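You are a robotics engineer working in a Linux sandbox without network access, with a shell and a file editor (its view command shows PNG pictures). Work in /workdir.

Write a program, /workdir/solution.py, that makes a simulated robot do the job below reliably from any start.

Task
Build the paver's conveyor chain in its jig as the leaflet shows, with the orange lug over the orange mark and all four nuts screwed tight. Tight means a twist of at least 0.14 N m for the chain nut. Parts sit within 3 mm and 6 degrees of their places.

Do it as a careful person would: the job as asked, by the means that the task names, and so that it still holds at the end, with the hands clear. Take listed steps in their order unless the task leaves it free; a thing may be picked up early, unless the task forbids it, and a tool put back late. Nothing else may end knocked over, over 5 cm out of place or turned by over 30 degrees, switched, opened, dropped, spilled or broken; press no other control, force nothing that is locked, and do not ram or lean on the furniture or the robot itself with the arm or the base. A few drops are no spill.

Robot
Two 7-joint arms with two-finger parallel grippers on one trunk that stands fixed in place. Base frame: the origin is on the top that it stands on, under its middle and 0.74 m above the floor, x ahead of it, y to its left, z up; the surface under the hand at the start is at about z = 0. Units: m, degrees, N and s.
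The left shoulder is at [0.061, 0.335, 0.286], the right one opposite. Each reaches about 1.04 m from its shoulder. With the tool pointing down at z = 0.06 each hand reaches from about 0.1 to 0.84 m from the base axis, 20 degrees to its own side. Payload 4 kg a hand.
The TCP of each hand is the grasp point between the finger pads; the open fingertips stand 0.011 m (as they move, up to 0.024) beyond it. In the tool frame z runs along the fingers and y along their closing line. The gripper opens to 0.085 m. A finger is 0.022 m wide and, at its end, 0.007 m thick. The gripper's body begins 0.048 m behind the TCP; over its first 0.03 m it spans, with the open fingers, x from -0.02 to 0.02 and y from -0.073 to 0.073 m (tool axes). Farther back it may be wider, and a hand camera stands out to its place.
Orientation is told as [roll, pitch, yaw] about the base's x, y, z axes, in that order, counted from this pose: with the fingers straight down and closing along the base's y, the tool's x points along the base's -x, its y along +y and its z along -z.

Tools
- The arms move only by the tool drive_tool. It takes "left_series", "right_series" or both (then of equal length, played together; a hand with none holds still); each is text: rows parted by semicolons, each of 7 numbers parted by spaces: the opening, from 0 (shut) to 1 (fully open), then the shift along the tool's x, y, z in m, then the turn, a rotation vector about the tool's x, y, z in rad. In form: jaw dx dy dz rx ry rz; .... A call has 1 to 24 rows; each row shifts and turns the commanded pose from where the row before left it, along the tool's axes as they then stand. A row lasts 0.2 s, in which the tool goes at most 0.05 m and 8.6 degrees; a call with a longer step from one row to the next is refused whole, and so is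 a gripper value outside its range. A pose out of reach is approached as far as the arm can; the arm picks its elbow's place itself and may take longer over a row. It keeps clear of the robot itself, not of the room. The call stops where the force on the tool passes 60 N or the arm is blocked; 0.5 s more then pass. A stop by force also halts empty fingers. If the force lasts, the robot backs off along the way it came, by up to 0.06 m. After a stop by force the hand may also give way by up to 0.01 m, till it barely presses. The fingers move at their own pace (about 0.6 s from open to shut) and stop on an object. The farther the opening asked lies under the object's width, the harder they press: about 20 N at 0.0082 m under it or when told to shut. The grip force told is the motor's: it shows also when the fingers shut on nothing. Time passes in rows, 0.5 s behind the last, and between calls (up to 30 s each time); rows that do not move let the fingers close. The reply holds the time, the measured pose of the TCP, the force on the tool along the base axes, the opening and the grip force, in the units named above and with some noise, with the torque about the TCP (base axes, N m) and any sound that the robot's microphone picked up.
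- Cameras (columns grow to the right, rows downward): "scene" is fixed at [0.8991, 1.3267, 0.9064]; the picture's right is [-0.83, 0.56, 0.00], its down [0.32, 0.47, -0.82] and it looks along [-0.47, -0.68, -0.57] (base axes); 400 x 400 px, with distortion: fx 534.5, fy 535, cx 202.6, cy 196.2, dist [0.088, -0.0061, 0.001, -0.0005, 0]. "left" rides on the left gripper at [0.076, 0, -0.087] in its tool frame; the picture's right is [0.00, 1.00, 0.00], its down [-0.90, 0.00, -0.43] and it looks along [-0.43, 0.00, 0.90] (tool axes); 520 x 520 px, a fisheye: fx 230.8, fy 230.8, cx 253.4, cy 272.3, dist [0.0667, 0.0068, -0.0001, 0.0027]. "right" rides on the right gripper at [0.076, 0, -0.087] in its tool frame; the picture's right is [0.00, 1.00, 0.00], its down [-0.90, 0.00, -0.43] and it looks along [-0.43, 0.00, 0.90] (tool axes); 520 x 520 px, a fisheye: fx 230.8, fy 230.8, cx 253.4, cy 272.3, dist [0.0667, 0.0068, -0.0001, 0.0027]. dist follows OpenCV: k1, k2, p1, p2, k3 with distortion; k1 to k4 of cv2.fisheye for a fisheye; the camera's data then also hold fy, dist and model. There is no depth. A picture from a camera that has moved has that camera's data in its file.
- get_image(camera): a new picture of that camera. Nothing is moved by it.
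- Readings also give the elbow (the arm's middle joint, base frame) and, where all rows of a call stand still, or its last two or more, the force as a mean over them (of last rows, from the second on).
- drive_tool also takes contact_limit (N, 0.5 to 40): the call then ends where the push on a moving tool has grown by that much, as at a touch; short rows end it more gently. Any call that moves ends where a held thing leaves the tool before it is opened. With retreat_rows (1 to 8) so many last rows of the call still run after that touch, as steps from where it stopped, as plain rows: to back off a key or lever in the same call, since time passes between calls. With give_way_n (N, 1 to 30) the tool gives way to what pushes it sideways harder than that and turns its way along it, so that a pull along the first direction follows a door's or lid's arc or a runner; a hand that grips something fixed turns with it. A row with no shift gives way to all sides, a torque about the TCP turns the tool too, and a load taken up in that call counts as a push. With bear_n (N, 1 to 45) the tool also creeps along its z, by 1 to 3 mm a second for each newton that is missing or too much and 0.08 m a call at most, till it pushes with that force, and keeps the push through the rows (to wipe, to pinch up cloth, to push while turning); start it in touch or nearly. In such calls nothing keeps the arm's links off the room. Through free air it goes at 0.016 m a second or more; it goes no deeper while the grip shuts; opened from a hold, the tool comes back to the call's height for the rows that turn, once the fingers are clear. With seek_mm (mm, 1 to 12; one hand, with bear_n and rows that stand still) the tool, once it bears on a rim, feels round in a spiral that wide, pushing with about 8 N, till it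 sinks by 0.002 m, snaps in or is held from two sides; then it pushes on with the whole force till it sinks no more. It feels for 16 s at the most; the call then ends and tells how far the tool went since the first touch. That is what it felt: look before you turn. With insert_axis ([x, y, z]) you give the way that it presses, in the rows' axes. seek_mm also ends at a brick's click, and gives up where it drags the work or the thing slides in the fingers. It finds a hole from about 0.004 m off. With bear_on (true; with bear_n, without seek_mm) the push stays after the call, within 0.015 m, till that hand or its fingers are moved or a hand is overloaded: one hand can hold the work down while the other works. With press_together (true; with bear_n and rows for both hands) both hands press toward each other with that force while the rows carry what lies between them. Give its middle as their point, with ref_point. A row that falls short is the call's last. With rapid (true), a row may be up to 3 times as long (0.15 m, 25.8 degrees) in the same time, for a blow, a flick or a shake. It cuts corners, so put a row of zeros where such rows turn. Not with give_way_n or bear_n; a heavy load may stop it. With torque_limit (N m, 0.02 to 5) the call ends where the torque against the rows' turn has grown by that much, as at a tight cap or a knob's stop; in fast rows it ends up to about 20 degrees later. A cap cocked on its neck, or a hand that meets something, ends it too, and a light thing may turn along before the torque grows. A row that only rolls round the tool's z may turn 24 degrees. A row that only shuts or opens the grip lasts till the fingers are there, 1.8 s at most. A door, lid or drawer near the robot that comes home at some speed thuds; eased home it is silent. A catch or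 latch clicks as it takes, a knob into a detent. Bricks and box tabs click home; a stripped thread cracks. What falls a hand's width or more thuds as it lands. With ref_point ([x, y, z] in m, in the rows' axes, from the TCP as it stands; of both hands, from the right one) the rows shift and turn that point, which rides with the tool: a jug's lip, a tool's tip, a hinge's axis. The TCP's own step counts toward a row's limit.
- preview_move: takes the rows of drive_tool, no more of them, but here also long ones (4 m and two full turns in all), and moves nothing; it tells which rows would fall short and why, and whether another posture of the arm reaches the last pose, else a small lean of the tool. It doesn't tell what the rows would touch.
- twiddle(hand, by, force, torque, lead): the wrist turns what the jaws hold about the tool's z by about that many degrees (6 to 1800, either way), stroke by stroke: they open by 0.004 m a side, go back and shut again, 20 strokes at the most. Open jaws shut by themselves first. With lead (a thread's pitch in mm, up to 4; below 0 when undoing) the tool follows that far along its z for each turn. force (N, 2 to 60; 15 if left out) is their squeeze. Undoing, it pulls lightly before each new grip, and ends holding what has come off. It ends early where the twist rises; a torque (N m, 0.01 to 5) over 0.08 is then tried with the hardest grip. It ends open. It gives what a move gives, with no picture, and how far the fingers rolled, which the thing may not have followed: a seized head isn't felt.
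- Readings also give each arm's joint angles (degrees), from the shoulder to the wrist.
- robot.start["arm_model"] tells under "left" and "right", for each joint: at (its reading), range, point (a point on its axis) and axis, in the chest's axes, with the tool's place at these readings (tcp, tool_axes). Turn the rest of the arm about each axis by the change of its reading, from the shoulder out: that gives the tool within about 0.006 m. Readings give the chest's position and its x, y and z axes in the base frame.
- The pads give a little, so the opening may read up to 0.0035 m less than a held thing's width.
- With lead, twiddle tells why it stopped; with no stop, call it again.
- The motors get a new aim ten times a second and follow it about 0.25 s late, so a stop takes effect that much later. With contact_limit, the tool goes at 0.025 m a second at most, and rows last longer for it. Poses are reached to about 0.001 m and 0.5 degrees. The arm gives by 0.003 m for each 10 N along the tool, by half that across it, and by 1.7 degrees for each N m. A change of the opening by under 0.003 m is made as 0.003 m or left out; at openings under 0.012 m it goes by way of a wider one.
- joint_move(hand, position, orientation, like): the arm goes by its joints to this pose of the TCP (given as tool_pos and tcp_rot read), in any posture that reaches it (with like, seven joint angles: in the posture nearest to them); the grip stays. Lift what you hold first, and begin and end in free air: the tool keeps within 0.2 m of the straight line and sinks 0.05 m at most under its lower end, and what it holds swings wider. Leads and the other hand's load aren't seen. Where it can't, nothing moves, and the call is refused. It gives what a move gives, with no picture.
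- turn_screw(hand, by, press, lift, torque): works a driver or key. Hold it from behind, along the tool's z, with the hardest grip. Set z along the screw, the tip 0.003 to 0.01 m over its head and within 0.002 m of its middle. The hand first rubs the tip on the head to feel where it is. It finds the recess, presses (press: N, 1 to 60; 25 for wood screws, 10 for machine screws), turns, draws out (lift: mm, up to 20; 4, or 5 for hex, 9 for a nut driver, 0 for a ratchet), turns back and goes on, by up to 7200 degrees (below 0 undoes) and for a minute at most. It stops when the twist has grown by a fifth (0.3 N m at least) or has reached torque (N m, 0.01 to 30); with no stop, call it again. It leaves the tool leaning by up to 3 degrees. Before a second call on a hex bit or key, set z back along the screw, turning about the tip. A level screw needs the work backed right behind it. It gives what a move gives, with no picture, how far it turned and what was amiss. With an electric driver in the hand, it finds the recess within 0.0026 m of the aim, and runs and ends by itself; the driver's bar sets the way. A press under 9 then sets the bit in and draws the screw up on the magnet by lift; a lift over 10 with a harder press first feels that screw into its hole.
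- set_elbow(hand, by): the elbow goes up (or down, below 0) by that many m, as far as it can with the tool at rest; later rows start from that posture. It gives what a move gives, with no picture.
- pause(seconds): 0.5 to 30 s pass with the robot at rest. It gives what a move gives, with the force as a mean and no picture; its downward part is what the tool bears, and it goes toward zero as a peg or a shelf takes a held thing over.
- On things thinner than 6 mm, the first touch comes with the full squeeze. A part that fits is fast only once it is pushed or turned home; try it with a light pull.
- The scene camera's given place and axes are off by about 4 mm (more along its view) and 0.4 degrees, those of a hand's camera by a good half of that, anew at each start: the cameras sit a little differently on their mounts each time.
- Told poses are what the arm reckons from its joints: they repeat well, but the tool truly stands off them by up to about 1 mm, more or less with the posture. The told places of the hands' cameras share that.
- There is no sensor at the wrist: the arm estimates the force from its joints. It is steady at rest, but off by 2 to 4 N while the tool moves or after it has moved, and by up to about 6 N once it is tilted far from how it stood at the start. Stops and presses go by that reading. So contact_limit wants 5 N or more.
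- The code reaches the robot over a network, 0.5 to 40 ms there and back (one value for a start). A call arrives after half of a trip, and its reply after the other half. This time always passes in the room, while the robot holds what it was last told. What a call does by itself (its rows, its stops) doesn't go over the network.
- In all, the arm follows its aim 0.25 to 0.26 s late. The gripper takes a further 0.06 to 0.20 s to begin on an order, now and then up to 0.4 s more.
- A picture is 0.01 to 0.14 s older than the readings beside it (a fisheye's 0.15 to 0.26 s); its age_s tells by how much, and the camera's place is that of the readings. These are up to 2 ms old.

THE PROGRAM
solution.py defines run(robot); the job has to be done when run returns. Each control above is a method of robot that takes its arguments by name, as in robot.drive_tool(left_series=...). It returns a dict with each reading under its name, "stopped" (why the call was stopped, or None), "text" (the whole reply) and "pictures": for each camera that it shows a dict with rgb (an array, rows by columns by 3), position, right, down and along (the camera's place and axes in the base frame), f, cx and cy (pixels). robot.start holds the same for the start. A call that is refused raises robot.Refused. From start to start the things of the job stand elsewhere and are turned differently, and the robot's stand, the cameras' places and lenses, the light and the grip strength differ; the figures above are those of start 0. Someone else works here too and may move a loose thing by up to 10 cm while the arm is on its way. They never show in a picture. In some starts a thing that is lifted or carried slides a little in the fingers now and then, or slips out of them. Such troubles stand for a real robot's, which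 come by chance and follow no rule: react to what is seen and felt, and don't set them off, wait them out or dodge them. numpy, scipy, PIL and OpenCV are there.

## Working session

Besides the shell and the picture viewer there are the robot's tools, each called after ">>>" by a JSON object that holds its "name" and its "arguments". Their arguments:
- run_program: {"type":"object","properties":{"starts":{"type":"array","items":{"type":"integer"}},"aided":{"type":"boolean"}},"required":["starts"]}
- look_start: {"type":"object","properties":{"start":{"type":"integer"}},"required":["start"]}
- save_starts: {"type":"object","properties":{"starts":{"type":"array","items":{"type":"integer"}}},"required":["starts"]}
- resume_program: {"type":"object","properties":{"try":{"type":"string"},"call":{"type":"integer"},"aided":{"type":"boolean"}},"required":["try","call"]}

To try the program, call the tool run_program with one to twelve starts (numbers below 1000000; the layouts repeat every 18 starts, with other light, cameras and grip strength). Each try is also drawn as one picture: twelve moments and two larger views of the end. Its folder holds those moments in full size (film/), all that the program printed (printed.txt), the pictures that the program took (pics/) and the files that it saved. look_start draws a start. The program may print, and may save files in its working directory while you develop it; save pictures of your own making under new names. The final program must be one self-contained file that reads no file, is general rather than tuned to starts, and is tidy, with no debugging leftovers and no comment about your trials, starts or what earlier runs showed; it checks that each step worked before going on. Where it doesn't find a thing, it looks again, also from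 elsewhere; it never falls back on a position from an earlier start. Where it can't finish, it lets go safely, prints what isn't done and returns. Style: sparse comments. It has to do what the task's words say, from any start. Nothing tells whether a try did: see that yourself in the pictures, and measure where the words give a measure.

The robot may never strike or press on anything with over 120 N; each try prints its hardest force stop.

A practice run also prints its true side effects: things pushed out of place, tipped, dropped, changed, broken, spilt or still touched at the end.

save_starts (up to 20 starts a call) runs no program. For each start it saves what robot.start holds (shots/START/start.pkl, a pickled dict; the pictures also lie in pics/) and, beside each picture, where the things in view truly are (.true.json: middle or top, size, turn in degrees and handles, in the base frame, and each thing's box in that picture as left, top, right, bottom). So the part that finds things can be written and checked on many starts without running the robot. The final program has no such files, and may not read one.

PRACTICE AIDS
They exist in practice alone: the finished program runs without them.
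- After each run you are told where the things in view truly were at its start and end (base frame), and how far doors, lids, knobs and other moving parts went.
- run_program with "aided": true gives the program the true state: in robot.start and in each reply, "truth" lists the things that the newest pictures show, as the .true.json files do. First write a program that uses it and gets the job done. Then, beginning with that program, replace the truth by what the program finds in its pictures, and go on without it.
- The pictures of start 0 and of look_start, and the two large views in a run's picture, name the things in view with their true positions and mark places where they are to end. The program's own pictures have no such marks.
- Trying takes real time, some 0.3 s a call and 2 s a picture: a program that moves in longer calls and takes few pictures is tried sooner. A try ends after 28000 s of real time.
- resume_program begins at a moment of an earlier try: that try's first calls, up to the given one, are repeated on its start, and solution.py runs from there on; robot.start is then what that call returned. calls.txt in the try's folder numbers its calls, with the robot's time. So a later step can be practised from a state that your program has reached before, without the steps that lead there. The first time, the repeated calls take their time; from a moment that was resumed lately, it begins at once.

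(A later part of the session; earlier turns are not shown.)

```bash
cd /workdir; ls; wc -l src/*.py; cat build.sh; ls bak
```

```text
bak
build.sh
dev
pics
resume.sh
runs
shots
solution.py
src
start0
tmp
  181 src/10_geom.py
   45 src/15_parts.py
  288 src/20_vision.py
  248 src/25_find.py
  163 src/27_stray.py
  258 src/30_arm.py
  163 src/40_plan.py
  599 src/50_job.py
 1945 total
#!/bin/bash
# usage: build.sh [extra files]  -> solution.py ; also tmp/sol.py for offline tests
cd /workdir; cat src/[0-9]*.py "$@" > solution.py; cat src/[0-9]*.py > tmp/sol.py
src_v1
src_v2
src_v3
src_v4
src_v5
```

```bash
cd /workdir; cat src/10_geom.py src/15_parts.py src/20_vision.py
```

```text
"""Builds the paver's conveyor chain in its jig.

The hand cameras are calibrated on the jig. Parts are found and measured by fitting their
known shapes to picture edges, on the bench, in the fingers and after each is fitted.
Lengths are in m; angles are in degrees unless they are joint angles or rotation vectors.
"""
import functools
import itertools
from typing import NamedTuple

import cv2
import numpy as np
from scipy.spatial.transform import Rotation

UP = np.array([0.0, 0.0, 1.0])
TOOL_DOWN = np.diag([-1.0, 1.0, -1.0])


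class Trouble(Exception):
    """A step did not work and may be tried again."""


# ---------------------------------------------------------------- geometry

def turn(vector):
    return cv2.Rodrigues(np.asarray(vector, float))[0]


def turn_vector(matrix):
    return Rotation.from_matrix(matrix).as_rotvec()


def about(axis, degrees):
    return turn(np.eye(3)["xyz".index(axis)] * np.radians(degrees))


def swing(source, target):
    """The least turn that takes one unit vector to another, as a rotation vector."""
    axis = np.cross(source, target)
    sine = np.linalg.norm(axis)
    return axis * np.arctan2(sine, source @ target) / max(sine, 1e-9)


def norm(vectors):
    return np.linalg.norm(vectors, axis=-1)


def wrap(degrees, period=360):
    return (degrees + period / 2) % period - period / 2


class Pose:
    def __init__(self, p=(0, 0, 0), R=np.eye(3)):
        self.p, self.R = np.array(p, float), np.array(R, float)

    def __matmul__(self, other):
        return Pose(self(other.p), self.R @ other.R)

    def __call__(self, points):
        return np.asarray(points) @ self.R.T + self.p

    def local(self, points):
        return (np.asarray(points) - self.p) @ self.R

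    def inverse(self):
        return Pose(-self.p @ self.R, self.R.T)

    def shifted(self, shift):
        return Pose(self.p + shift, self.R)

    def nudged(self, step):
        """Shifted by step[:3] and turned about its origin by step[3:], in its own axes."""
        return self @ Pose(step[:3], turn(step[3:]))

    @property
    def yaw(self):
        return np.degrees(np.arctan2(self.R[1, 0], self.R[0, 0]))

    @property
    def heading(self):
        """Level axes whose y runs along this pose's y."""
        return about("z", np.degrees(np.arctan2(-self.R[0, 1], self.R[1, 1])))

    @property
    def tilt(self):
        return np.degrees(np.arccos(np.clip(self.R[2, 2], -1, 1)))


def level(x, y, z=0.0, yaw=0.0):
    return Pose((x, y, z), about("z", yaw))


def pointing_down(yaw, pitch=0.0):
    return about("z", yaw) @ TOOL_DOWN @ about("y", pitch)


class Solid:
    """A convex polygon grown by a radius and drawn out from z0 to z1, with bores (x, y, r)."""

    def __init__(self, corners, radius, z0, z1, bores=(), bevel=0.0):
        self.corners = np.array(corners, float).reshape(-1, 2)
        self.sides = np.roll(self.corners, -1, axis=0) - self.corners
        self.radius, self.z0, self.z1 = radius, z0, z1
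        self.bores, self.bevel = bores, bevel
        self.low = np.append(self.corners.min(0) - radius, z0)
        self.high = np.append(self.corners.max(0) + radius, z1)

    def distance(self, points):
        offset = points[..., None, :2] - self.corners
        along = (offset * self.sides).sum(-1) / np.maximum((self.sides ** 2).sum(-1), 1e-12)
        flat = norm(offset - np.clip(along, 0, 1)[..., None] * self.sides).min(-1)
        if len(self.corners) > 2:
            left = self.sides[:, 0] * offset[..., 1] - self.sides[:, 1] * offset[..., 0]
            flat = np.where((left > 0).all(-1), -flat, flat)
        flat = flat - self.radius
        for x, y, r in self.bores:
            flat = np.maximum(flat, r - norm(points[..., :2] - (x, y)))
        tall = np.maximum(self.z0 - points[..., 2], points[..., 2] - self.z1)
        outside = np.hypot(np.maximum(flat, 0), np.maximum(tall, 0))
        return outside + np.minimum(np.maximum(flat, tall), 0)


def block(x0, x1, y0, y1, z0, z1, radius=0.0):
    x0, x1, y0, y1 = x0 + radius, x1 - radius, y0 + radius, y1 - radius
    return Solid([(x0, y0), (x1, y0), (x1, y1), (x0, y1)], radius, z0, z1)


class Body:
    def __init__(self, solids, pose=Pose()):
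        self.solids, self.pose = solids, pose
        self.extent = max(norm(np.maximum(-solid.low, solid.high)) for solid in solids)

    def distance(self, points):
        points = self.pose.local(points)
        return np.min([solid.distance(points) for solid in self.solids], axis=0)


def rod(a, b, radius):
    a, b = np.array(a, float), np.array(b, float)
    length = norm(b - a)
    return Body([Solid((0, 0), radius, 0, length)], Pose(a, turn(swing(UP, (b - a) / length))))


def gaps(balls, bodies, enough=0.03):
    """The least gap, up to what is enough, from each set of balls (x, y, z, radius) to each body."""
    flat = balls.reshape(-1, 4)
    found = np.full((*balls.shape[:-2], len(bodies)), enough)
    low, high = (flat[:, :3] - flat[:, 3:]).min(0), (flat[:, :3] + flat[:, 3:]).max(0)
    for index, body in enumerate(bodies):
        if norm(body.pose.p - np.clip(body.pose.p, low, high)) > body.extent + enough:
            continue
        local = body.pose.local(flat[:, :3])
        gap = np.full(len(flat), enough)
        for solid in body.solids:
            reach = flat[:, 3:] + enough
            near = ((local > solid.low - reach) & (local < solid.high + reach)).all(-1)
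            if near.any():
                gap[near] = np.minimum(gap[near], solid.distance(local[near]) - flat[near, 3])
        found[..., index] = gap.reshape(balls.shape[:-1]).min(-1)
    return found


def clearance(balls, bodies):
    return gaps(balls, bodies).min(-1, initial=1.0)


def stack(poses):
    return Pose([pose.p for pose in poses], [pose.R for pose in poses])


def sized(centres, radii):
    return np.concatenate([centres, np.broadcast_to(radii, centres.shape[:-1])[..., None]], -1)


def carried(pose, balls):
    """The balls as a pose, or each of a stack of poses, carries them."""
    return sized(balls[:, :3] @ np.swapaxes(pose.R, -1, -2) + pose.p[..., None, :], balls[:, 3])


def lowest(balls):
    return (balls[..., 2] - balls[..., 3]).min(-1)

# ---------------------------------------------------------------- the parts

PITCH, PLATE = 0.064, 0.006
HOLES = [(-PITCH / 2, 0), (PITCH / 2, 0)]
BASE_TOP, DECK_TOP, RACK_TOP = 0.01, 0.016, 0.013
NUT_SEAT, THREAD_LENGTH, LEAD = 0.06, 0.0104, 0.00175


def plate(bore=None):
    return Solid(HOLES, 0.018, 0, PLATE, [(x, y, bore) for x, y in HOLES] if bore else [])


SHAPES = {
    "pin link": [plate()] + [Solid(hole, 0.006, PLATE, 0.064, bevel=0.0013) for hole in HOLES],
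    "bushed link": [plate(0.0067)] + [Solid(hole, 0.01, PLATE, 0.038, [(*hole, 0.0067)], 0.0008)
                                      for hole in HOLES],
    "roller": [Solid((0, 0), 0.016, 0, 0.025, [(0, 0, 0.0108)], 0.0008)],
    "inner bar": [plate(0.0108)],
    "outer bar": [plate(0.007)],
    "lug bar": [plate(0.007), Solid([(-0.016, 0.013), (0.016, 0.013), (0, 0.031)], 0.009, 0, PLATE,
                                    [(0, 0.029, 0.005)])],
    "nut": [Solid([(0.01097 * np.cos(a), 0.01097 * np.sin(a)) for a in np.arange(6) * np.pi / 3],
                  0, 0, 0.011, [(0, 0, 0.0065)], 0.001)],
}
COUNTS = {"pin link": 2, "bushed link": 3, "roller": 6, "inner bar": 3, "outer bar": 1, "lug bar": 1, "nut": 4}
SYMMETRY = {**dict.fromkeys(SHAPES, 180), "roller": 1, "lug bar": 360, "nut": 60}
ROUND = ("roller", "nut")
MARK = block(0.0335, 0.094, 0.033, 0.0445, BASE_TOP, BASE_TOP)
POSTS = [Solid((side * 2.5 * PITCH, 0), 0.006, DECK_TOP, 0.052, bevel=0.001) for side in (-1, 1)]
JIG = [block(-0.21, 0.21, -0.05, 0.05, 0, BASE_TOP, 0.008), MARK, *POSTS,
       block(-0.1855, 0.1855, -0.028, 0.028, BASE_TOP, DECK_TOP),
       *[block(x - 0.0524, x + 0.0524, -0.0203, 0.0203, DECK_TOP, DECK_TOP) for x in (-PITCH, PITCH)]]
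DECK = [block(-0.1855, 0.1855, -0.028, 0.028, 0, DECK_TOP - 0.0005), *POSTS]
PAGE = block(-0.215, 0.215, -0.297, 0, -0.0005, 0)
LEAFLET = [block(-0.223, 0.223, -0.25, 0.006, 0, 0.305)]
RIMS = {"pin link": [DECK_TOP], "bushed link": [0.074, 0.052], "roller": [0.054], "inner bar": [0.054],
        "outer bar": [0.074], "lug bar": [0.074], "nut": [0.074]}
RECIPE = [
    *[("pin link", u, BASE_TOP) for u in (1, -1)],
    *[("bushed link", u, DECK_TOP) for u in (0, 2, -2)],
    *[("roller", u, DECK_TOP + PLATE) for u in (2.5, 1.5, 0.5, -0.5, -1.5, -2.5)],
    *[("inner bar", u, 0.047) for u in (2, 0, -2)],
    ("outer bar", -1, 0.054), ("lug bar", 1, 0.054),
    *[("nut", u, NUT_SEAT) for u in (1.5, 0.5, -0.5, -1.5)]]

# ---------------------------------------------------------------- seeing

BLUR = 0.7


def camera_pose(picture):
    axes = np.array([picture["right"], picture["down"], picture["along"]], float).T
    return Pose(picture["position"], turn(turn_vector(axes)))


class View:
    """One picture with its camera. A hand's camera is placed by its tool, so that the two agree."""

    def __init__(self, picture, hand=None):
        self.tool = hand and hand.pose
        self.told = hand.pose @ hand.mount if hand else camera_pose(picture)
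        self.camera = self.told.nudged(hand.mount_error) if hand else self.told
        self.focal = np.array([picture["f"], picture.get("fy", picture["f"])], float)
        self.centre = np.array([picture["cx"], picture["cy"]], float)
        self.dist, self.fisheye = picture["dist"], picture.get("model") == "fisheye"
        rgb = np.asarray(picture["rgb"], np.float32)
        self.size = np.array(rgb.shape[1::-1])
        self.frame, self.fingers = self.masks(rgb, hand and hand.width)
        self.open = self.frame & (1 - cv2.dilate(self.fingers, np.ones((5, 5), np.uint8)))
        self.rgb = rgb / np.median(rgb[self.open > 0].mean(-1))
        red, green, blue = np.moveaxis(self.rgb, -1, 0)
        self.tones = np.dstack([(red + green + blue) / 3, 0.8 * (red - blue), green - (red + blue) / 2])

    def masks(self, rgb, opening):
        frame, fingers = np.ones(rgb.shape[:2], np.uint8), np.zeros(rgb.shape[:2], np.uint8)
        if self.fisheye:
            lit = np.argwhere(cv2.blur(rgb.max(-1), (5, 5)) > 14)[:, ::-1]
            frame[:] = 0
            cv2.fillConvexPoly(frame, cv2.convexHull(lit.astype(np.int32)), 1)
        frame = cv2.erode(frame, np.ones((13, 13), np.uint8), borderValue=0)
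        if self.tool is not None:
            for box in gripper_boxes(opening):
                grid = np.array(list(itertools.product(*[np.linspace(*span, 4) for span in box])))
                hull = cv2.convexHull(self.project(self.tool(grid)).astype(np.int32))
                cv2.fillConvexPoly(fingers, hull, 1)
        return frame, fingers

    def project(self, points):
        x, y, z = np.moveaxis(self.camera.local(points), -1, 0)
        k = self.dist
        if self.fisheye:
            radius = np.hypot(x, y) + 1e-12
            angle = np.minimum(np.arctan2(radius, z), 1.6)
            s = angle ** 2
            scale = angle * (1 + s * (k[0] + s * (k[1] + s * (k[2] + s * k[3])))) / radius
        else:
            z = np.maximum(z, 1e-3)
            s = np.minimum((x ** 2 + y ** 2) / z ** 2, 1.0)
            scale = (1 + s * (k[0] + s * k[1])) / z
        return self.centre + self.focal * np.stack([x * scale, y * scale], -1)

    @staticmethod
    def pick(image, pixels, method=cv2.INTER_LINEAR):
        pixels = np.asarray(pixels, np.float32)
        flat = pixels if pixels.ndim == 3 else pixels[:, None]
        values = cv2.remap(image, flat[..., 0], flat[..., 1], method)
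        return values if pixels.ndim == 3 else values[:, 0]

    def shows(self, points):
        pixels = self.project(points)
        shown = self.pick(self.frame, pixels, cv2.INTER_NEAREST) > 0
        if self.tool is not None:
            behind = self.tool.local(points)[..., 0] < 0.02
            shown &= ~(behind & (self.pick(self.fingers, pixels, cv2.INTER_NEAREST) > 0))
        return shown

    def quality(self, points):
        """Greater for points that are seen from near by and from above."""
        sight = self.camera.p - points
        return sight[..., 2] ** 2 / norm(sight) ** 5

    def colours(self, points):
        return self.pick(self.rgb, self.project(points))


def gripper_boxes(opening):
    """Boxes in the tool frame that cover the gripper as its camera sees it."""
    tip, half = fingertip(opening), opening / 2
    finger = [((-0.012, 0.012), (half - 0.001, half + 0.009), (tip - 0.04, tip + 0.0015)),
              ((-0.012, 0.012), (half, half + 0.016), (tip - 0.04, tip - 0.015)),
              ((-0.018, 0.021), (half - 0.001, half + 0.034), (tip - 0.06, tip - 0.036)),
              ((-0.018, 0.021), (0.7 * half, 0.075), (-0.07, tip - 0.055)),
              ((-0.018, 0.024), (0.0, 0.08), (-0.11, -0.05))]
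    return finger + [(x, (-y[1], -y[0]), z) for x, y, z in finger]


def arc(centre, radius, first, last, spacing):
    count = max(int(round(radius * (last - first) / spacing)), 0)
    angles = first + (np.arange(count) + 0.5) * (last - first) / max(count, 1)
    outward = np.column_stack([np.cos(angles), np.sin(angles)])
    return centre + radius * outward, outward


def rims(solid, spacing):
    """Points and outward normals round a solid's outline and its bores."""
    if len(solid.corners) == 1:
        pieces = [arc(solid.corners[0], solid.radius, 0, 2 * np.pi, spacing)]
    else:
        facing = np.arctan2(-solid.sides[:, 0], solid.sides[:, 1])
        pieces = []
        for corner, side, before, angle in zip(solid.corners, solid.sides, np.roll(facing, 1), facing):
            pieces.append(arc(corner, solid.radius, before, before + (angle - before) % (2 * np.pi), spacing))
            count = max(int(norm(side) / spacing), 1)
            outward = np.tile([np.cos(angle), np.sin(angle)], (count, 1))
            along = (np.arange(count)[:, None] + 0.5) / count
            pieces.append((corner + along * side + solid.radius * outward, outward))
    for x, y, r in solid.bores:
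        points, outward = arc((x, y), r, 0, 2 * np.pi, spacing)
        pieces.append((points, -outward))
    return [np.vstack(column) for column in zip(*pieces)]


def contours(solid, eye, spacing):
    """A solid's edges and flanks from an eye: point, direction, half the bevel, and a point just outside."""
    def edge(flat, outward, z, along, inward, bevel=0.0):
        point, outward = np.insert(flat, 2, z, axis=1), np.insert(outward, 2, 0, axis=1)
        half = bevel / 2 * (inward * UP + outward)
        return np.stack(np.broadcast_arrays(point + half - bevel * outward, along, half,
                                            point + half + (3e-4 - bevel / 2) * outward + 3e-4 * inward * UP), 1)

    flat, outward = rims(solid, spacing)
    along = np.insert(outward[:, ::-1] * (-1, 1), 2, 0, axis=1)
    if solid.z0 == solid.z1:
        return edge(flat, 0 * outward, solid.z0, along, 3)
    pieces = [edge(flat, outward, solid.z1, along, -1, solid.bevel),
              edge(flat, outward, solid.z0, along, 1, solid.bevel * (solid.z0 == 0))]
    sight = eye[:2] - solid.corners[0]
    if len(solid.corners) == 1 and norm(sight) > 2 * solid.radius:
        spread = np.arccos(solid.radius / norm(sight))
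        heights = np.arange(solid.z0 + 0.003, solid.z1 - 0.002, 1.5 * spacing)
        for angle in np.arctan2(sight[1], sight[0]) + np.array([-spread, spread]):
            outward = np.tile([np.cos(angle), np.sin(angle)], (len(heights), 1))
            pieces.append(edge(solid.corners[0] + solid.radius * outward, outward, heights, UP, 0))
    return np.vstack(pieces)


def unhidden(points, eye, bodies):
    sight = (eye - points) / norm(eye - points)[:, None]
    steps = np.concatenate([[0, 0.001, 0.002, 0.004], np.arange(0.007, 0.13, 0.004)])
    rays = points[:, None] + steps[:, None] * sight[:, None]
    low, high = rays.min((0, 1)), rays.max((0, 1))
    clear = np.ones(len(points), bool)
    for body in bodies:
        if norm(body.pose.p - np.clip(body.pose.p, low, high)) > body.extent:
            continue
        samples = body.pose.local(rays)
        for solid in body.solids:
            near = ((samples > solid.low) & (samples < solid.high)).all(-1)
            if near.any():
                clear[np.nonzero(near)[0][solid.distance(samples[near]) < -1e-4]] = False
    return clear


def all_contours(body, eye, spacing):
    edges = np.vstack([contours(solid, body.pose.local(eye), spacing) for solid in body.solids])
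    return placed(body.pose, edges[:, :3]), body.pose(edges[:, 3])


def placed(pose, edges):
    return edges @ pose.R.T + np.outer((1, 0, 0), pose.p)


def visible_edges(view, body, others=(), spacing=0.002, near=None):
    """The body's edges that the view can show."""
    edges, outside = all_contours(body, view.camera.p, spacing)
    seen = view.shows(edges[:, 0])
    if near is not None:
        seen &= norm(edges[:, 0, :2] - near[:2]) < 0.14
    if seen.any():
        seen[seen] = unhidden(outside[seen], view.camera.p, [body, *others])
    return edges[seen]


def edge_strength(view, pixels, normals, offsets):
    """Contrast across the normals at each offset (px) along them."""
    def tones(shift):
        return view.pick(view.tones, pixels[:, None] + (offsets + shift)[:, None] * normals[:, None])
    before, after = tones(-0.8), tones(0.8)
    return norm(after - before) / (0.5 + (before[..., 0] + after[..., 0]) / 4)


def across(view, points, along):
    pixels = view.project(points)
    tangent = view.project(points + 1e-4 * along) - pixels
    return pixels, tangent[..., ::-1] * (-1, 1) / (norm(tangent)[..., None] + 1e-9)


def match_edges(view, edges, window):
    """For each edge point: the offset (px) of a picture edge, its weight, and px per m of shift.

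    Either side of a bevel may show as the edge, so the offset is taken from the nearer one.
    """
    points, along, half = edges.transpose(1, 0, 2)
    pixels, normals = across(view, points, along)
    slopes = 1e4 * np.column_stack([((view.project(points + 1e-4 * axis) - pixels) * normals).sum(-1)
                                    for axis in np.eye(3)])
    sides = abs((slopes * half).sum(-1))
    offsets = np.arange(-window - 2, window + 2.1, 0.5)
    strength = edge_strength(view, pixels, normals, offsets)
    left, middle, right = strength[:, :-2], strength[:, 1:-1], strength[:, 2:]
    away = (abs(offsets[1:-1]) - sides[:, None]) / window
    merit = np.sqrt(middle) * np.exp(-0.5 * away ** 2) * ((middle >= left) & (middle > right) & (away <= 1))
    best = np.arange(len(points)), merit.argmax(1)
    bend = np.minimum(left[best] - 2 * middle[best] + right[best], -1e-6)
    offset = offsets[best[1] + 1] + np.clip(0.25 * (left[best] - right[best]) / bend, -0.25, 0.25)
    weight = np.clip((middle[best] - 0.04) / 0.12, 0, 1) * (merit[best] > 0)
    return offset - sides * np.tanh(offset * sides / BLUR ** 2), weight, slopes


def leverage(pose, points, slopes):
    """How each edge offset changes with a nudge of the pose that carries the points."""
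    slopes = slopes @ pose.R
    return np.hstack([slopes, np.cross(pose.local(points), slopes)])


def robust_step(jacobian, offsets, weights, scale, spread, so_far):
    """Least squares that discounts outliers and keeps so_far + step within about the spread."""
    step, prior = np.zeros(len(spread)), 1 / np.asarray(spread, float) ** 2
    for softness in (3, 1.5, 1, 1):
        w = weights / (1 + ((offsets - jacobian @ step) / (softness * scale)) ** 2) ** 2
        step = np.linalg.solve(jacobian.T @ (w[:, None] * jacobian) + np.diag(prior),
                               jacobian.T @ (w * offsets) - prior * so_far)
    return step


def fit(views, body, freedom, others=(), riders=(), axes=np.eye(3), windows=(4, 2.5, 1.5, 1.5), near=None):
    """Moves a body onto the picture edges; returns its pose and the share of its edges found.

    freedom holds the spread allowed for shifts along and turns about the axes. The others
    only hide edges; the riders move with the body. With near, only edges round that point count.
    """
    pose, so_far = body.pose, np.zeros(6)
    spread = np.maximum(freedom, 1e-7)
    for index, window in enumerate(windows):
        if index == 0 or (index == len(windows) - 2 and not riders):
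            group = [Body(body.solids, pose), *riders]
            seen = [(view, visible_edges(view, member, [other for other in (*group, *others) if other is not member],
                                         near=near)) for view, member in itertools.product(views, group)]
            seen = [(view, placed(pose.inverse(), edges)) for view, edges in seen if len(edges) > 8]
            if not seen:
                return pose, 0.0
        found = [(pose(edges[:, 0]), *match_edges(view, placed(pose, edges), window)) for view, edges in seen]
        points, offsets, weights, slopes = (np.concatenate(column) for column in zip(*found))
        jacobian = leverage(Pose(pose.p, axes), points, slopes)
        step = robust_step(jacobian, offsets, weights, 0.5 * window, spread, so_far)
        pose, so_far = Pose(pose.p + axes @ step[:3], turn(axes @ step[3:]) @ pose.R), so_far + step
    return pose, float(np.mean(weights * (np.abs(offsets - jacobian @ step) < 1.0)))


def favoured(expected, other):
    """The expected fit, unless the other is clearly better."""
    return other if other[1] > expected[1] + 0.12 else expected


def best_fit(views, body, freedom, others, reach, spins=(0,)):
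    """Fits from the body's place and from a ring round it."""
    def best(shifts):
        starts = [Pose(body.pose.p + shift, about("z", spin) @ body.pose.R) for shift in shifts for spin in spins]
        return max((fit(views, Body(body.solids, start), freedom, others, windows=(2.5, 1.5, 1.5))
                    for start in starts), key=lambda found: found[1])

    return favoured(best([0]), best([reach * about("z", angle)[:, 0] for angle in range(0, 360, 60)]))


def calibrate(views, body):
    """Finds the camera's mounting error and the body's place on the bench from several views."""
    pose, mount, moved = body.pose, np.zeros(6), np.zeros(6)
    spread = [0.01] * 3 + [0.02] * 3 + [0.05, 0.05, 1e-7, 1e-7, 1e-7, 0.1]
    for window in (10, 8, 5, 3, 2, 1.5, 1.5):
        found = []
        for view in views:
            edges = visible_edges(view, Body(body.solids, pose), spacing=0.004)
            offsets, weights, slopes = match_edges(view, edges, window)
            jacobian = [-leverage(view.camera, edges[:, 0], slopes), leverage(pose, edges[:, 0], slopes)]
            found.append((np.hstack(jacobian), offsets, weights))
        jacobian, offsets, weights = (np.concatenate(column) for column in zip(*found))
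        step = robust_step(jacobian, offsets, weights, 0.5 * window, spread, np.append(mount, moved))
        mount, moved, pose = mount + step[:6], moved + step[6:], pose.nudged(step[6:])
        for view in views:
            view.camera = view.told.nudged(mount)
    return mount, pose, float(np.mean(weights * (np.abs(offsets) < 1.0)))
```

```bash
cd /workdir; cat src/25_find.py src/27_stray.py
```

```text
# ---------------------------------------------------------------- finding things

ON_BENCH = (0.004, 0.004, 0, 0, 0, 0.1)


class Chart:
    """A grid over the bench on which pictures are laid flat; rows run along y, columns along x."""

    def __init__(self, low, high, cell):
        self.low, self.cell = np.array(low[:2], float), cell
        self.blocks = np.ceil((np.array(high[:2]) - self.low) / cell / 8).astype(int)

    def place(self, column, row):
        return self.low + self.cell * np.stack([column, row], -1)

    def enlarged(self, coarse):
        return cv2.resize(coarse.astype(np.float32), None, fx=8, fy=8)

    def lay(self, view, image, z):
        """The image as it falls on the plane at height z, and how well each place is seen."""
        flat = self.place(*np.meshgrid(*[np.arange(count) * 8 + 3.5 for count in self.blocks]))
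        points = np.dstack([flat, np.full(flat.shape[:2], z)])
        pixels = self.enlarged(view.project(points))
        quality = self.enlarged(view.quality(points)) * View.pick(view.open, pixels, cv2.INTER_NEAREST)
        return View.pick(image, pixels), quality

    def blend(self, views, z, measure):
        total, weight = 0, 1e-6
        for view in views:
            values, quality = measure(view, z)
            total, weight = total + values * quality[..., None], weight + quality[..., None]
        return total / weight

    def tint(self, views, z, test):
        """The share of the views in which each place passes a colour test."""
        def passes(view, z):
            rgb, quality = self.lay(view, view.rgb, z)
            return test(rgb)[..., None], np.sign(quality)
        return self.blend(views, z, passes)[..., 0].astype(np.float32)

    def grain(self, views, z):
        """Edge directions as (cos, sin) of twice their angle, shorter where the edge is faint."""
        def directions(view, z):
            tones, quality = self.lay(view, view.tones, z)
            gx, gy = (cv2.Sobel(tones, -1, dx, 1 - dx, scale=1.25e-4 / self.cell) for dx in (1, 0))
            xx, yy, xy = (gx * gx).sum(-1), (gy * gy).sum(-1), (gx * gy).sum(-1)
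            power = xx + yy + (0.025 + 0.015 * tones[..., 0]) ** 2
            return np.dstack([xx - yy, 2 * xy]) / power[..., None], quality
        return self.blend(views, z, directions)

    def outline_score(self, grain, points, normals):
        half = int(np.abs(points).max() / self.cell) + 3
        kernel = np.zeros((2 * half + 1, 2 * half + 1, 2), np.float32)
        columns, rows = np.round(points / self.cell).astype(int).T + half
        nx, ny = normals.T
        np.add.at(kernel, (rows, columns), np.column_stack([nx * nx - ny * ny, 2 * nx * ny]) / len(points))
        return sum(cv2.filter2D(grain[..., k], -1, kernel[..., k], borderType=cv2.BORDER_CONSTANT)
                   for k in (0, 1))


def blue(rgb):
    return (rgb[..., 2] > 1.45 * rgb[..., 0]) & (rgb[..., 2] > 0.25)


def orange(rgb):
    return (rgb[..., 0] > 1.45 * rgb[..., 1]) & (rgb[..., 0] > 1.8 * rgb[..., 2]) & (rgb[..., 0] > 0.6)


def brass(rgb):
    return (rgb[..., 1] - rgb[..., 2] > 0.1 * rgb.sum(-1)) & ~orange(rgb)


def grey(rgb):
    return rgb[..., 2] > 0.75 * rgb[..., 0]


def white(rgb):
    return (rgb.min(-1) > 1.15) & (rgb.max(-1) < 1.3 * rgb.min(-1))


def find_by_colour(views, zones, least, centre, radius, yaws):
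    """The level pose round a centre in which zones (solid, colour test, weight) match best, or None."""
    chart = Chart(centre[:2] - radius - 0.26, centre[:2] + radius + 0.26, 0.004)
    tints = {test: chart.tint(views, solid.z1, test) for solid, test, _ in zones}
    offsets = np.dstack([*np.meshgrid(*[np.arange(-64, 65) * chart.cell] * 2), np.zeros((129, 129))])
    near = norm(chart.place(*np.meshgrid(*[np.arange(8 * count) for count in chart.blocks])) - centre[:2]) < radius
    found = None
    for yaw in yaws:
        kernels = dict.fromkeys(tints, 0)
        for solid, test, weight in zones:
            inside = solid.distance(level(0, 0, -solid.z1, yaw).local(offsets)) <= 0
            kernels[test] = kernels[test] + weight * inside / inside.sum()
        score = sum(cv2.filter2D(tints[test], -1, kernels[test], borderType=cv2.BORDER_CONSTANT)
                    for test in tints)
        _, top, _, (column, row) = cv2.minMaxLoc(score * near)
        if top > least:
            least, found = top, level(*chart.place(column, row), 0, yaw)
    return found


def find_jig(views):
    zones = [(JIG[0], blue, 2.5), (block(-0.235, 0.235, -0.075, 0.075, 0, BASE_TOP), blue, -2.5),
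             (block(0.028, 0.1, 0.027, 0.05, 0, BASE_TOP), orange, 0.3)]
    return find_by_colour(views, zones, 0.35, np.array([0.35, 0]), 0.55, range(0, 360, 3))


def find_leaflet(views, jig):
    """The stand of the leaflet that leans behind the jig, or None."""
    zones = [(block(-0.21, 0.21, -0.03, 0, 0, 0), white, 2), (block(-0.24, 0.24, -0.03, 0.03, 0, 0), white, -2.3),
             (block(-0.21, 0.21, -0.12, 0, 0, 0), white, 0.5)]
    foot = find_by_colour(views, zones, 0.3, jig((0, -0.18, 0)), 0.14, jig.yaw + np.arange(-20, 21, 2))
    if foot is None:
        return None
    page = Body([PAGE], foot @ Pose(R=about("x", -60)))
    pose, support = fit(views, page, (0.02, 0.02, 0, 0, 0, 0.05), windows=(10, 8, 5, 3, 2, 2))
    return Body(LEAFLET, pose @ Pose(R=about("x", 90))) if support > 0.4 else None


@functools.cache
def rim_balls(kind):
    """Points round a shape's edges."""
    return np.array([(x, y, z, 0.0) for solid in SHAPES[kind] for x, y in rims(solid, 0.006)[0]
                     for z in (solid.z0, solid.z1)])


def middle(kind):
    return (rim_balls(kind).min(0) + rim_balls(kind).max(0))[:3] / 2


def alike(kind, pose, any_yaw=False):
    """The poses in which a part would look the same; turned over only if it isn't upright."""
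    step = 15 if any_yaw or kind == "roller" else SYMMETRY[kind]
    poses = [pose @ level(0, 0, 0, yaw) for yaw in range(0, 360, step)]
    if "link" not in kind and pose.tilt > 30:
        poses += [pose @ Pose(2 * middle(kind) * UP, about("y", 180)) for pose in poses]
    return poses


class Part(Body):
    def __init__(self, kind, pose, score=0.0):
        super().__init__(SHAPES[kind], pose)
        self.kind, self.score = kind, score
        self.staged, self.misses, self.step = False, 0, None

    def play(self):
        """How far the part may lie off its seat, as shifts and turns."""
        return np.array([0.002, 0.002, 0, 0, 0, {"roller": 0, "nut": 0.2}.get(self.kind, 0.03)])

    def spins(self):
        """Turns from which to begin fitting, for a part that gives its turn away poorly."""
        return (0, 20, 40) if self.kind == "nut" and self.pose.tilt < 15 else (0,)

    def footprint(self):
        """Balls through the part's middle that reach down to the bench."""
        along = (0,) if self.kind in ROUND else (-0.04, -0.02, 0, 0.02, 0.04)
        spots = self.pose([(x, 0, 0) for x in along])[:, :2]
        return np.array([(x, y, z, 0.014 if self.kind == "roller" else 0.009) for x, y in spots for z in (0.003, 0.016)])


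@functools.cache
def features(kind):
    """A shape's edges from straight above, in groups of height, points and normals."""
    groups = {}
    for solid in SHAPES[kind]:
        flat, outward = rims(solid, 0.001)
        beside = np.column_stack([flat + 3e-4 * outward, np.full(len(flat), solid.z1 - 3e-4)])
        seen = unhidden(beside, 10 * UP, [Body(SHAPES[kind])])
        in_bore = Solid(solid.corners, solid.radius, -1, 1).distance(beside) < 0
        for bore in (False, True):
            rows = np.hstack([flat - solid.bevel / 2 * outward, outward])[seen & (in_bore == bore)]
            if len(rows) and not (bore and kind == "bushed link" and solid.z0 == 0):
                groups.setdefault((solid.z1, bore), []).append(rows)
    return [(z, *np.hsplit(np.vstack(rows), 2)) for (z, _), rows in groups.items()]


LIKENESS = {"lug bar": 0.45, "bushed link": 0.3, "pin link": 0.28, "inner bar": 0.45, "outer bar": 0.28,
            "roller": 0.36, "nut": 0.42}


class Search:
    """Looks for parts that stand level in a piece of the bench."""

    def __init__(self, views, low, high):
        self.views, self.chart = views, Chart(low, high, 0.00125)
        self.grain = functools.cache(lambda z: cv2.GaussianBlur(self.chart.grain(views, z), (3, 3), 0.6))
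        self.seeds = functools.cache(self.seeds)

    def seeds(self, kind, z):
        """Places where the outline of this kind may stand at height z."""
        top, points, normals = features(kind)[0]
        best, best_yaw = -1, 0
        for yaw in range(0, SYMMETRY[kind], 20 if kind == "nut" else 6):
            R = about("z", yaw)[:2, :2]
            score = self.chart.outline_score(self.grain(round(z + top, 4)), points @ R.T, normals @ R.T)
            best_yaw, best = np.where(score > best, yaw, best_yaw), np.maximum(score, best)
        peaks = np.argwhere((best > 0.25) & (best == cv2.dilate(best, np.ones((11, 11)))))
        return [level(*self.chart.place(column, row), z, best_yaw[row, column])
                for row, column in sorted(peaks, key=lambda at: -best[tuple(at)])[:40]]

    def likeness(self, kind, pose):
        scores = []
        for top, points, normals in features(kind):
            cells = (points @ pose.R[:2, :2].T + pose.p[:2] - self.chart.low) / self.chart.cell
            nx, ny = pose.R[:2, :2] @ normals.T
            cos, sin = View.pick(self.grain(round(pose.p[2] + top, 4)), cells).T
            scores.append(np.mean(cos * (nx * nx - ny * ny) + sin * 2 * nx * ny))
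        return 0.5 * (np.mean(scores) + np.min(scores))

    def candidates(self, kind, z):
        found = []
        for seed in self.seeds(kind if kind in ROUND else "outer bar", z):
            poses = [seed, seed @ level(0, 0, 0, 180)]
            for size in (1, 0.5):
                steps = size * np.diag([0.0015, 0.0015, 0, 0, 0, 0.04])[[0, 1, 5]]
                for step in steps:
                    pose = max(poses, key=lambda pose: self.likeness(kind, pose))
                    poses = [pose, pose.nudged(step), pose.nudged(-step)]
            found.append(max((Part(kind, pose, self.likeness(kind, pose)) for pose in poses),
                             key=lambda part: part.score))
        return found

    def parts(self, wanted, known):
        """Up to so many parts of each wanted kind that do not overlap the known bodies."""
        found = []
        for kind in LIKENESS:
            heights = (RACK_TOP, 0) if "bar" in kind else (0,)
            options = [part for z in heights if wanted.get(kind) for part in self.candidates(kind, z)]
            for part in sorted(options, key=lambda part: -part.score):
                enough = sum(other.kind == kind for other in found) >= wanted[kind]
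                if enough or part.score < LIKENESS[kind]:
                    break
                if clearance(part.footprint(), known + found) > -0.002 and coloured(self.views, part):
                    found.append(part)
        return found


def coloured(views, part):
    """Whether the part shows its kind's colour in one of the nearest views."""
    solid = part.solids[0]
    flat = [(x, y) for x in (-0.012, 0, 0.012) for y in (-0.012, 0, 0.012)]
    if part.kind in ROUND:
        flat = arc((0, 0), solid.bores[0][2] + 0.002, 0, 2 * np.pi, 0.004)[0]
    points = part.pose([(x, y, 0.75 * solid.z1) for x, y in flat])
    views = [view for view in views if view.shows(points).mean() > 0.5]
    views = sorted(views, key=lambda view: -view.quality(part.pose.p))[:3]
    test = {"lug bar": orange, "nut": brass}.get(part.kind, grey)
    return any(test(view.colours(points[view.shows(points)]).mean(0)) for view in views)


# ---------------------------------------------------------------- finding a fallen part

RESTS = {"pin link": (0, 101.5), "bushed link": (0, 104, 104, 180), "roller": (0, 90), "nut": (0, 90)}
SIGHTS = np.array([about("z", 137.508 * k) @ about("y", np.degrees(np.arccos(1 - (k + 0.5) / 80))) @ UP
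                   for k in range(160)])
BINS = 8


def settled(kind, pose):
    """The attitude of rest on the bench or the rack that is close to this pose, or None."""
    if kind == "roller":
        pose = pose @ level(0, 0, 0, np.degrees(np.arctan2(-pose.R[2, 0], pose.R[2, 1])))
    for variant, roll in itertools.product(alike(kind, pose), RESTS.get(kind, [0])):
        R = about("z", variant.yaw) @ about("x", roll)
        rest = Pose(variant(middle(kind)) - R @ middle(kind), R)
        height = lowest(carried(rest, rim_balls(kind)))
        for support in (0, RACK_TOP):
            if norm(turn_vector(R.T @ variant.R)) < 0.35 and abs(height - support) < 0.004:
                return rest.shifted((support - height) * UP)
    return None


@functools.cache
def templates(kind):
    """For each direction of sight, edge points (about the shape's middle) with their directions."""
    body, found = Body(SHAPES[kind]), []
    for eye in middle(kind) + 0.25 * SIGHTS:
        edges, outside = all_contours(body, eye, 0.002)
        edges = np.hstack([edges[:, 0] - middle(kind), edges[:, 1]])[unhidden(outside, eye, [body])]
        found.append(edges[np.linspace(0, len(edges) - 1, 48).astype(int)])
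    return np.array(found)


def direction_bins(normals):
    return np.round(np.arctan2(normals[..., 1], normals[..., 0]) * BINS / np.pi).astype(int) % BINS


def unprinted(view, leaflet):
    """The open part of the picture without the leaflet's page."""
    mask = view.open.copy()
    if leaflet is not None:
        corners = np.array([(-0.22, 0, 0), (0.22, 0, 0), (0.22, 0, 0.3), (-0.22, 0, 0.3)])
        outline = np.linspace(corners, np.roll(corners, -1, 0), 20, axis=1).reshape(-1, 3)
        cv2.fillPoly(mask, [view.project(leaflet.pose(outline)).astype(np.int32)], 0)
    return mask > 0


def strange_edges(view, mask, known):
    """For each direction, the distance (px) to an edge that is neither grain nor part of a known body."""
    tones = cv2.GaussianBlur(view.tones, (3, 3), 0.6)
    hue = tones[..., 1:] / (tones[..., :1] + 0.1)
    foreign = (norm(hue - np.median(hue[mask], 0)) > 0.12) | (abs(tones[..., 0] - 1.1) > 0.65)
    gain = 200 / (0.5 + tones[..., :1] / 2)
    gx, gy = ((cv2.Sobel(tones, -1, dx, 1 - dx) * gain).astype(np.int16) for dx in (1, 0))
    edges = (cv2.Canny(gx, gy, 50, 100, L2gradient=True) > 0) & mask & grown(foreign)
    gx, gy = gx.astype(float), gy.astype(float)
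    angle = np.arctan2(2 * (gx * gy).sum(-1), (gx * gx - gy * gy).sum(-1)) / 2 * BINS / np.pi
    facing = [abs(wrap(angle - k, BINS)) for k in range(BINS)]
    explained = np.zeros((BINS, *edges.shape), bool)
    for body in known:
        points, along, _ = visible_edges(view, body, [other for other in known if other is not body]).transpose(1, 0, 2)
        pixels, normals = across(view, points, along)
        explained[(direction_bins(normals), *np.round(pixels).astype(int).T[::-1])] = True
    for k in range(BINS):
        edges &= ~(grown(explained[k]) & (facing[k] < 1.5))
    return np.array([cv2.distanceTransform(np.uint8(~edges | (off > 1)), cv2.DIST_L2, 3) for off in facing])


def grown(mask):
    return cv2.dilate(np.uint8(mask), np.ones((5, 5), np.uint8)) > 0


def spread_best(scores, places, count):
    """Which are the best so many, with no more than a quarter of them from one patch of the bench."""
    order = np.argsort(-scores)
    patches = np.round(places[order, :2] / 0.08) @ (1, 100)
    chosen = np.concatenate([order[patches == patch][:count // 4] for patch in np.unique(patches)])
    return chosen[np.argsort(-scores[chosen])[:count]]


class StraySearch:
    """Looks for a part in any attitude by climbing from random guesses to the unexplained edges."""

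    def __init__(self, views, jig, parts, leaflet):
        self.views, self.known, self.hiding = views, [Body(JIG, jig), *parts], [Body(DECK, jig), *parts]
        self.masks = [unprinted(view, leaflet) for view in views]
        self.distances = [strange_edges(view, mask, self.known) for view, mask in zip(views, self.masks)]
        self.chance = np.random.default_rng(0)

    def scores(self, kind, poses, tolerance):
        """How well the edges match for each of a stack of poses of the part's middle."""
        total, count = 0, 0.7
        for view, mask, distance in zip(self.views, self.masks, self.distances):
            sight = ((view.camera.p - poses.p)[:, None] @ poses.R)[:, 0]
            edges = templates(kind)[(sight @ SIGHTS.T).argmax(1)][:, ::2 if tolerance > 4 else 1]
            points, along = (half @ poses.R.transpose(0, 2, 1) for half in np.split(edges, 2, -1))
            pixels, normals = across(view, points + poses.p[:, None], along)
            column, row = np.moveaxis(np.round(pixels).astype(int).clip(0, view.size - 1), -1, 0)
            match = np.maximum(1 - (distance[direction_bins(normals), row, column] / tolerance) ** 2, 0)
            total, count = total + (mask[row, column] * match).mean(1), count + mask[row, column].mean(1)
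        return total / count

    def guesses(self, kind, centre, radius, count, askew):
        """Poses of the part's middle, mostly where all views show edges of many directions.

        They are attitudes of rest on the bench, or about so many degrees off these at any height.
        """
        spots = self.chance.uniform((-radius, -radius, 0.005), (radius, radius, 0.09 if askew else 0.03), (300, 300, 3))
        spots[..., :2] += centre[:2]
        reach = np.float32(12 if kind in ROUND else 30)
        variety = [View.pick(np.where(mask, np.exp(-distance / reach).mean(0), np.float32(0.2)), view.project(spots))
                   for view, mask, distance in zip(self.views, self.masks, self.distances)]
        weight = np.prod(np.maximum(variety, 0.02), 0, float).ravel() ** (reach / 3 / len(variety))
        spots = self.chance.choice(spots.reshape(-1, 3), count, p=weight / weight.sum())
        rolls = self.chance.choice(RESTS.get(kind, [0]), count) + self.chance.normal(0, askew, count)
        angles = rolls, self.chance.normal(0, askew, count), self.chance.uniform(0, 360, count)
        R = Rotation.from_euler("xyz", np.transpose(angles), degrees=True).as_matrix()
        if not askew:
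            depth = (R[:, 2] @ (rim_balls(kind)[:, :3] - middle(kind)).T).min(1)
            spots[:, 2] = self.chance.choice((0, 0, RACK_TOP), count) - depth
        return Pose(spots, R)

    def climb(self, kind, poses):
        size = np.ptp(rim_balls(kind)[:, 0]) / 3 + 0.005
        for count, tolerance in ((800, 8), (500, 7), (300, 6), (200, 5), (120, 4), (80, 3), (40, 3), (12, 2.5)):
            best = spread_best(self.scores(kind, poses, tolerance), poses.p, count)
            poses, keep = Pose(poses.p[best], poses.R[best]), len(best)
            for _ in range(3):
                steps = self.chance.normal(0, 4e-4 * tolerance, (12, keep, 6)) * np.linspace(0, 1, 12)[:, None, None]
                turns = Rotation.from_rotvec(steps[..., 3:].reshape(-1, 3) / size).as_matrix()
                p, R = poses.p + steps[..., :3], turns.reshape(12, keep, 3, 3) @ poses.R
                scores = self.scores(kind, Pose(p.reshape(-1, 3), R.reshape(-1, 3, 3)), tolerance)
                best = scores.reshape(12, keep).argmax(0), np.arange(keep)
                poses = Pose(p[best], R[best])
        return [Pose(p, R) @ Pose(-middle(kind)) for p, R in zip(poses.p, poses.R)]

    def verified(self, kind, pose):
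        """The part as fitted from this pose; its score is 0 if it could not lie there."""
        pose, support = fit(self.views, Part(kind, pose), (0.005, 0.005, 0.005, 0.1, 0.1, 0.1), self.hiding)
        rest = settled(kind, pose)
        if rest is not None:
            rest, resting = fit(self.views, Part(kind, rest), ON_BENCH, self.hiding)
            if resting > support - 0.15:
                pose, support = rest, max(support, resting)
        part, rim = Part(kind, max(alike(kind, pose), key=lambda pose: pose.R[2, 2])), carried(pose, rim_balls(kind))
        seen = sum(len(visible_edges(view, part, self.hiding)) > 24 for view in self.views)
        gap = clearance(rim, self.known)
        if seen > 1 and -0.004 < min(lowest(rim), gap) < 0.004 + RACK_TOP and coloured(self.views, part):
            part.score = support + 0.5 * self.scores(kind, stack([pose @ Pose(middle(kind))]), 2.5)[0]
            part.score -= 0.3 * (rest is None and gap > 0.004 and part.pose.tilt > 25)
        return part

    def find(self, kind, centre, radius, hints):
        found = [self.verified(kind, pose) for pose in hints]
        for askew, count in ((0, 20000), (15, 50000), (70, 60000)):
            poses = self.climb(kind, self.guesses(kind, centre, radius, count, askew))
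            found += [self.verified(kind, pose) for pose in poses]
            best = max(found, key=lambda part: part.score)
            if best.score > 0.95:
                break
        return best
```

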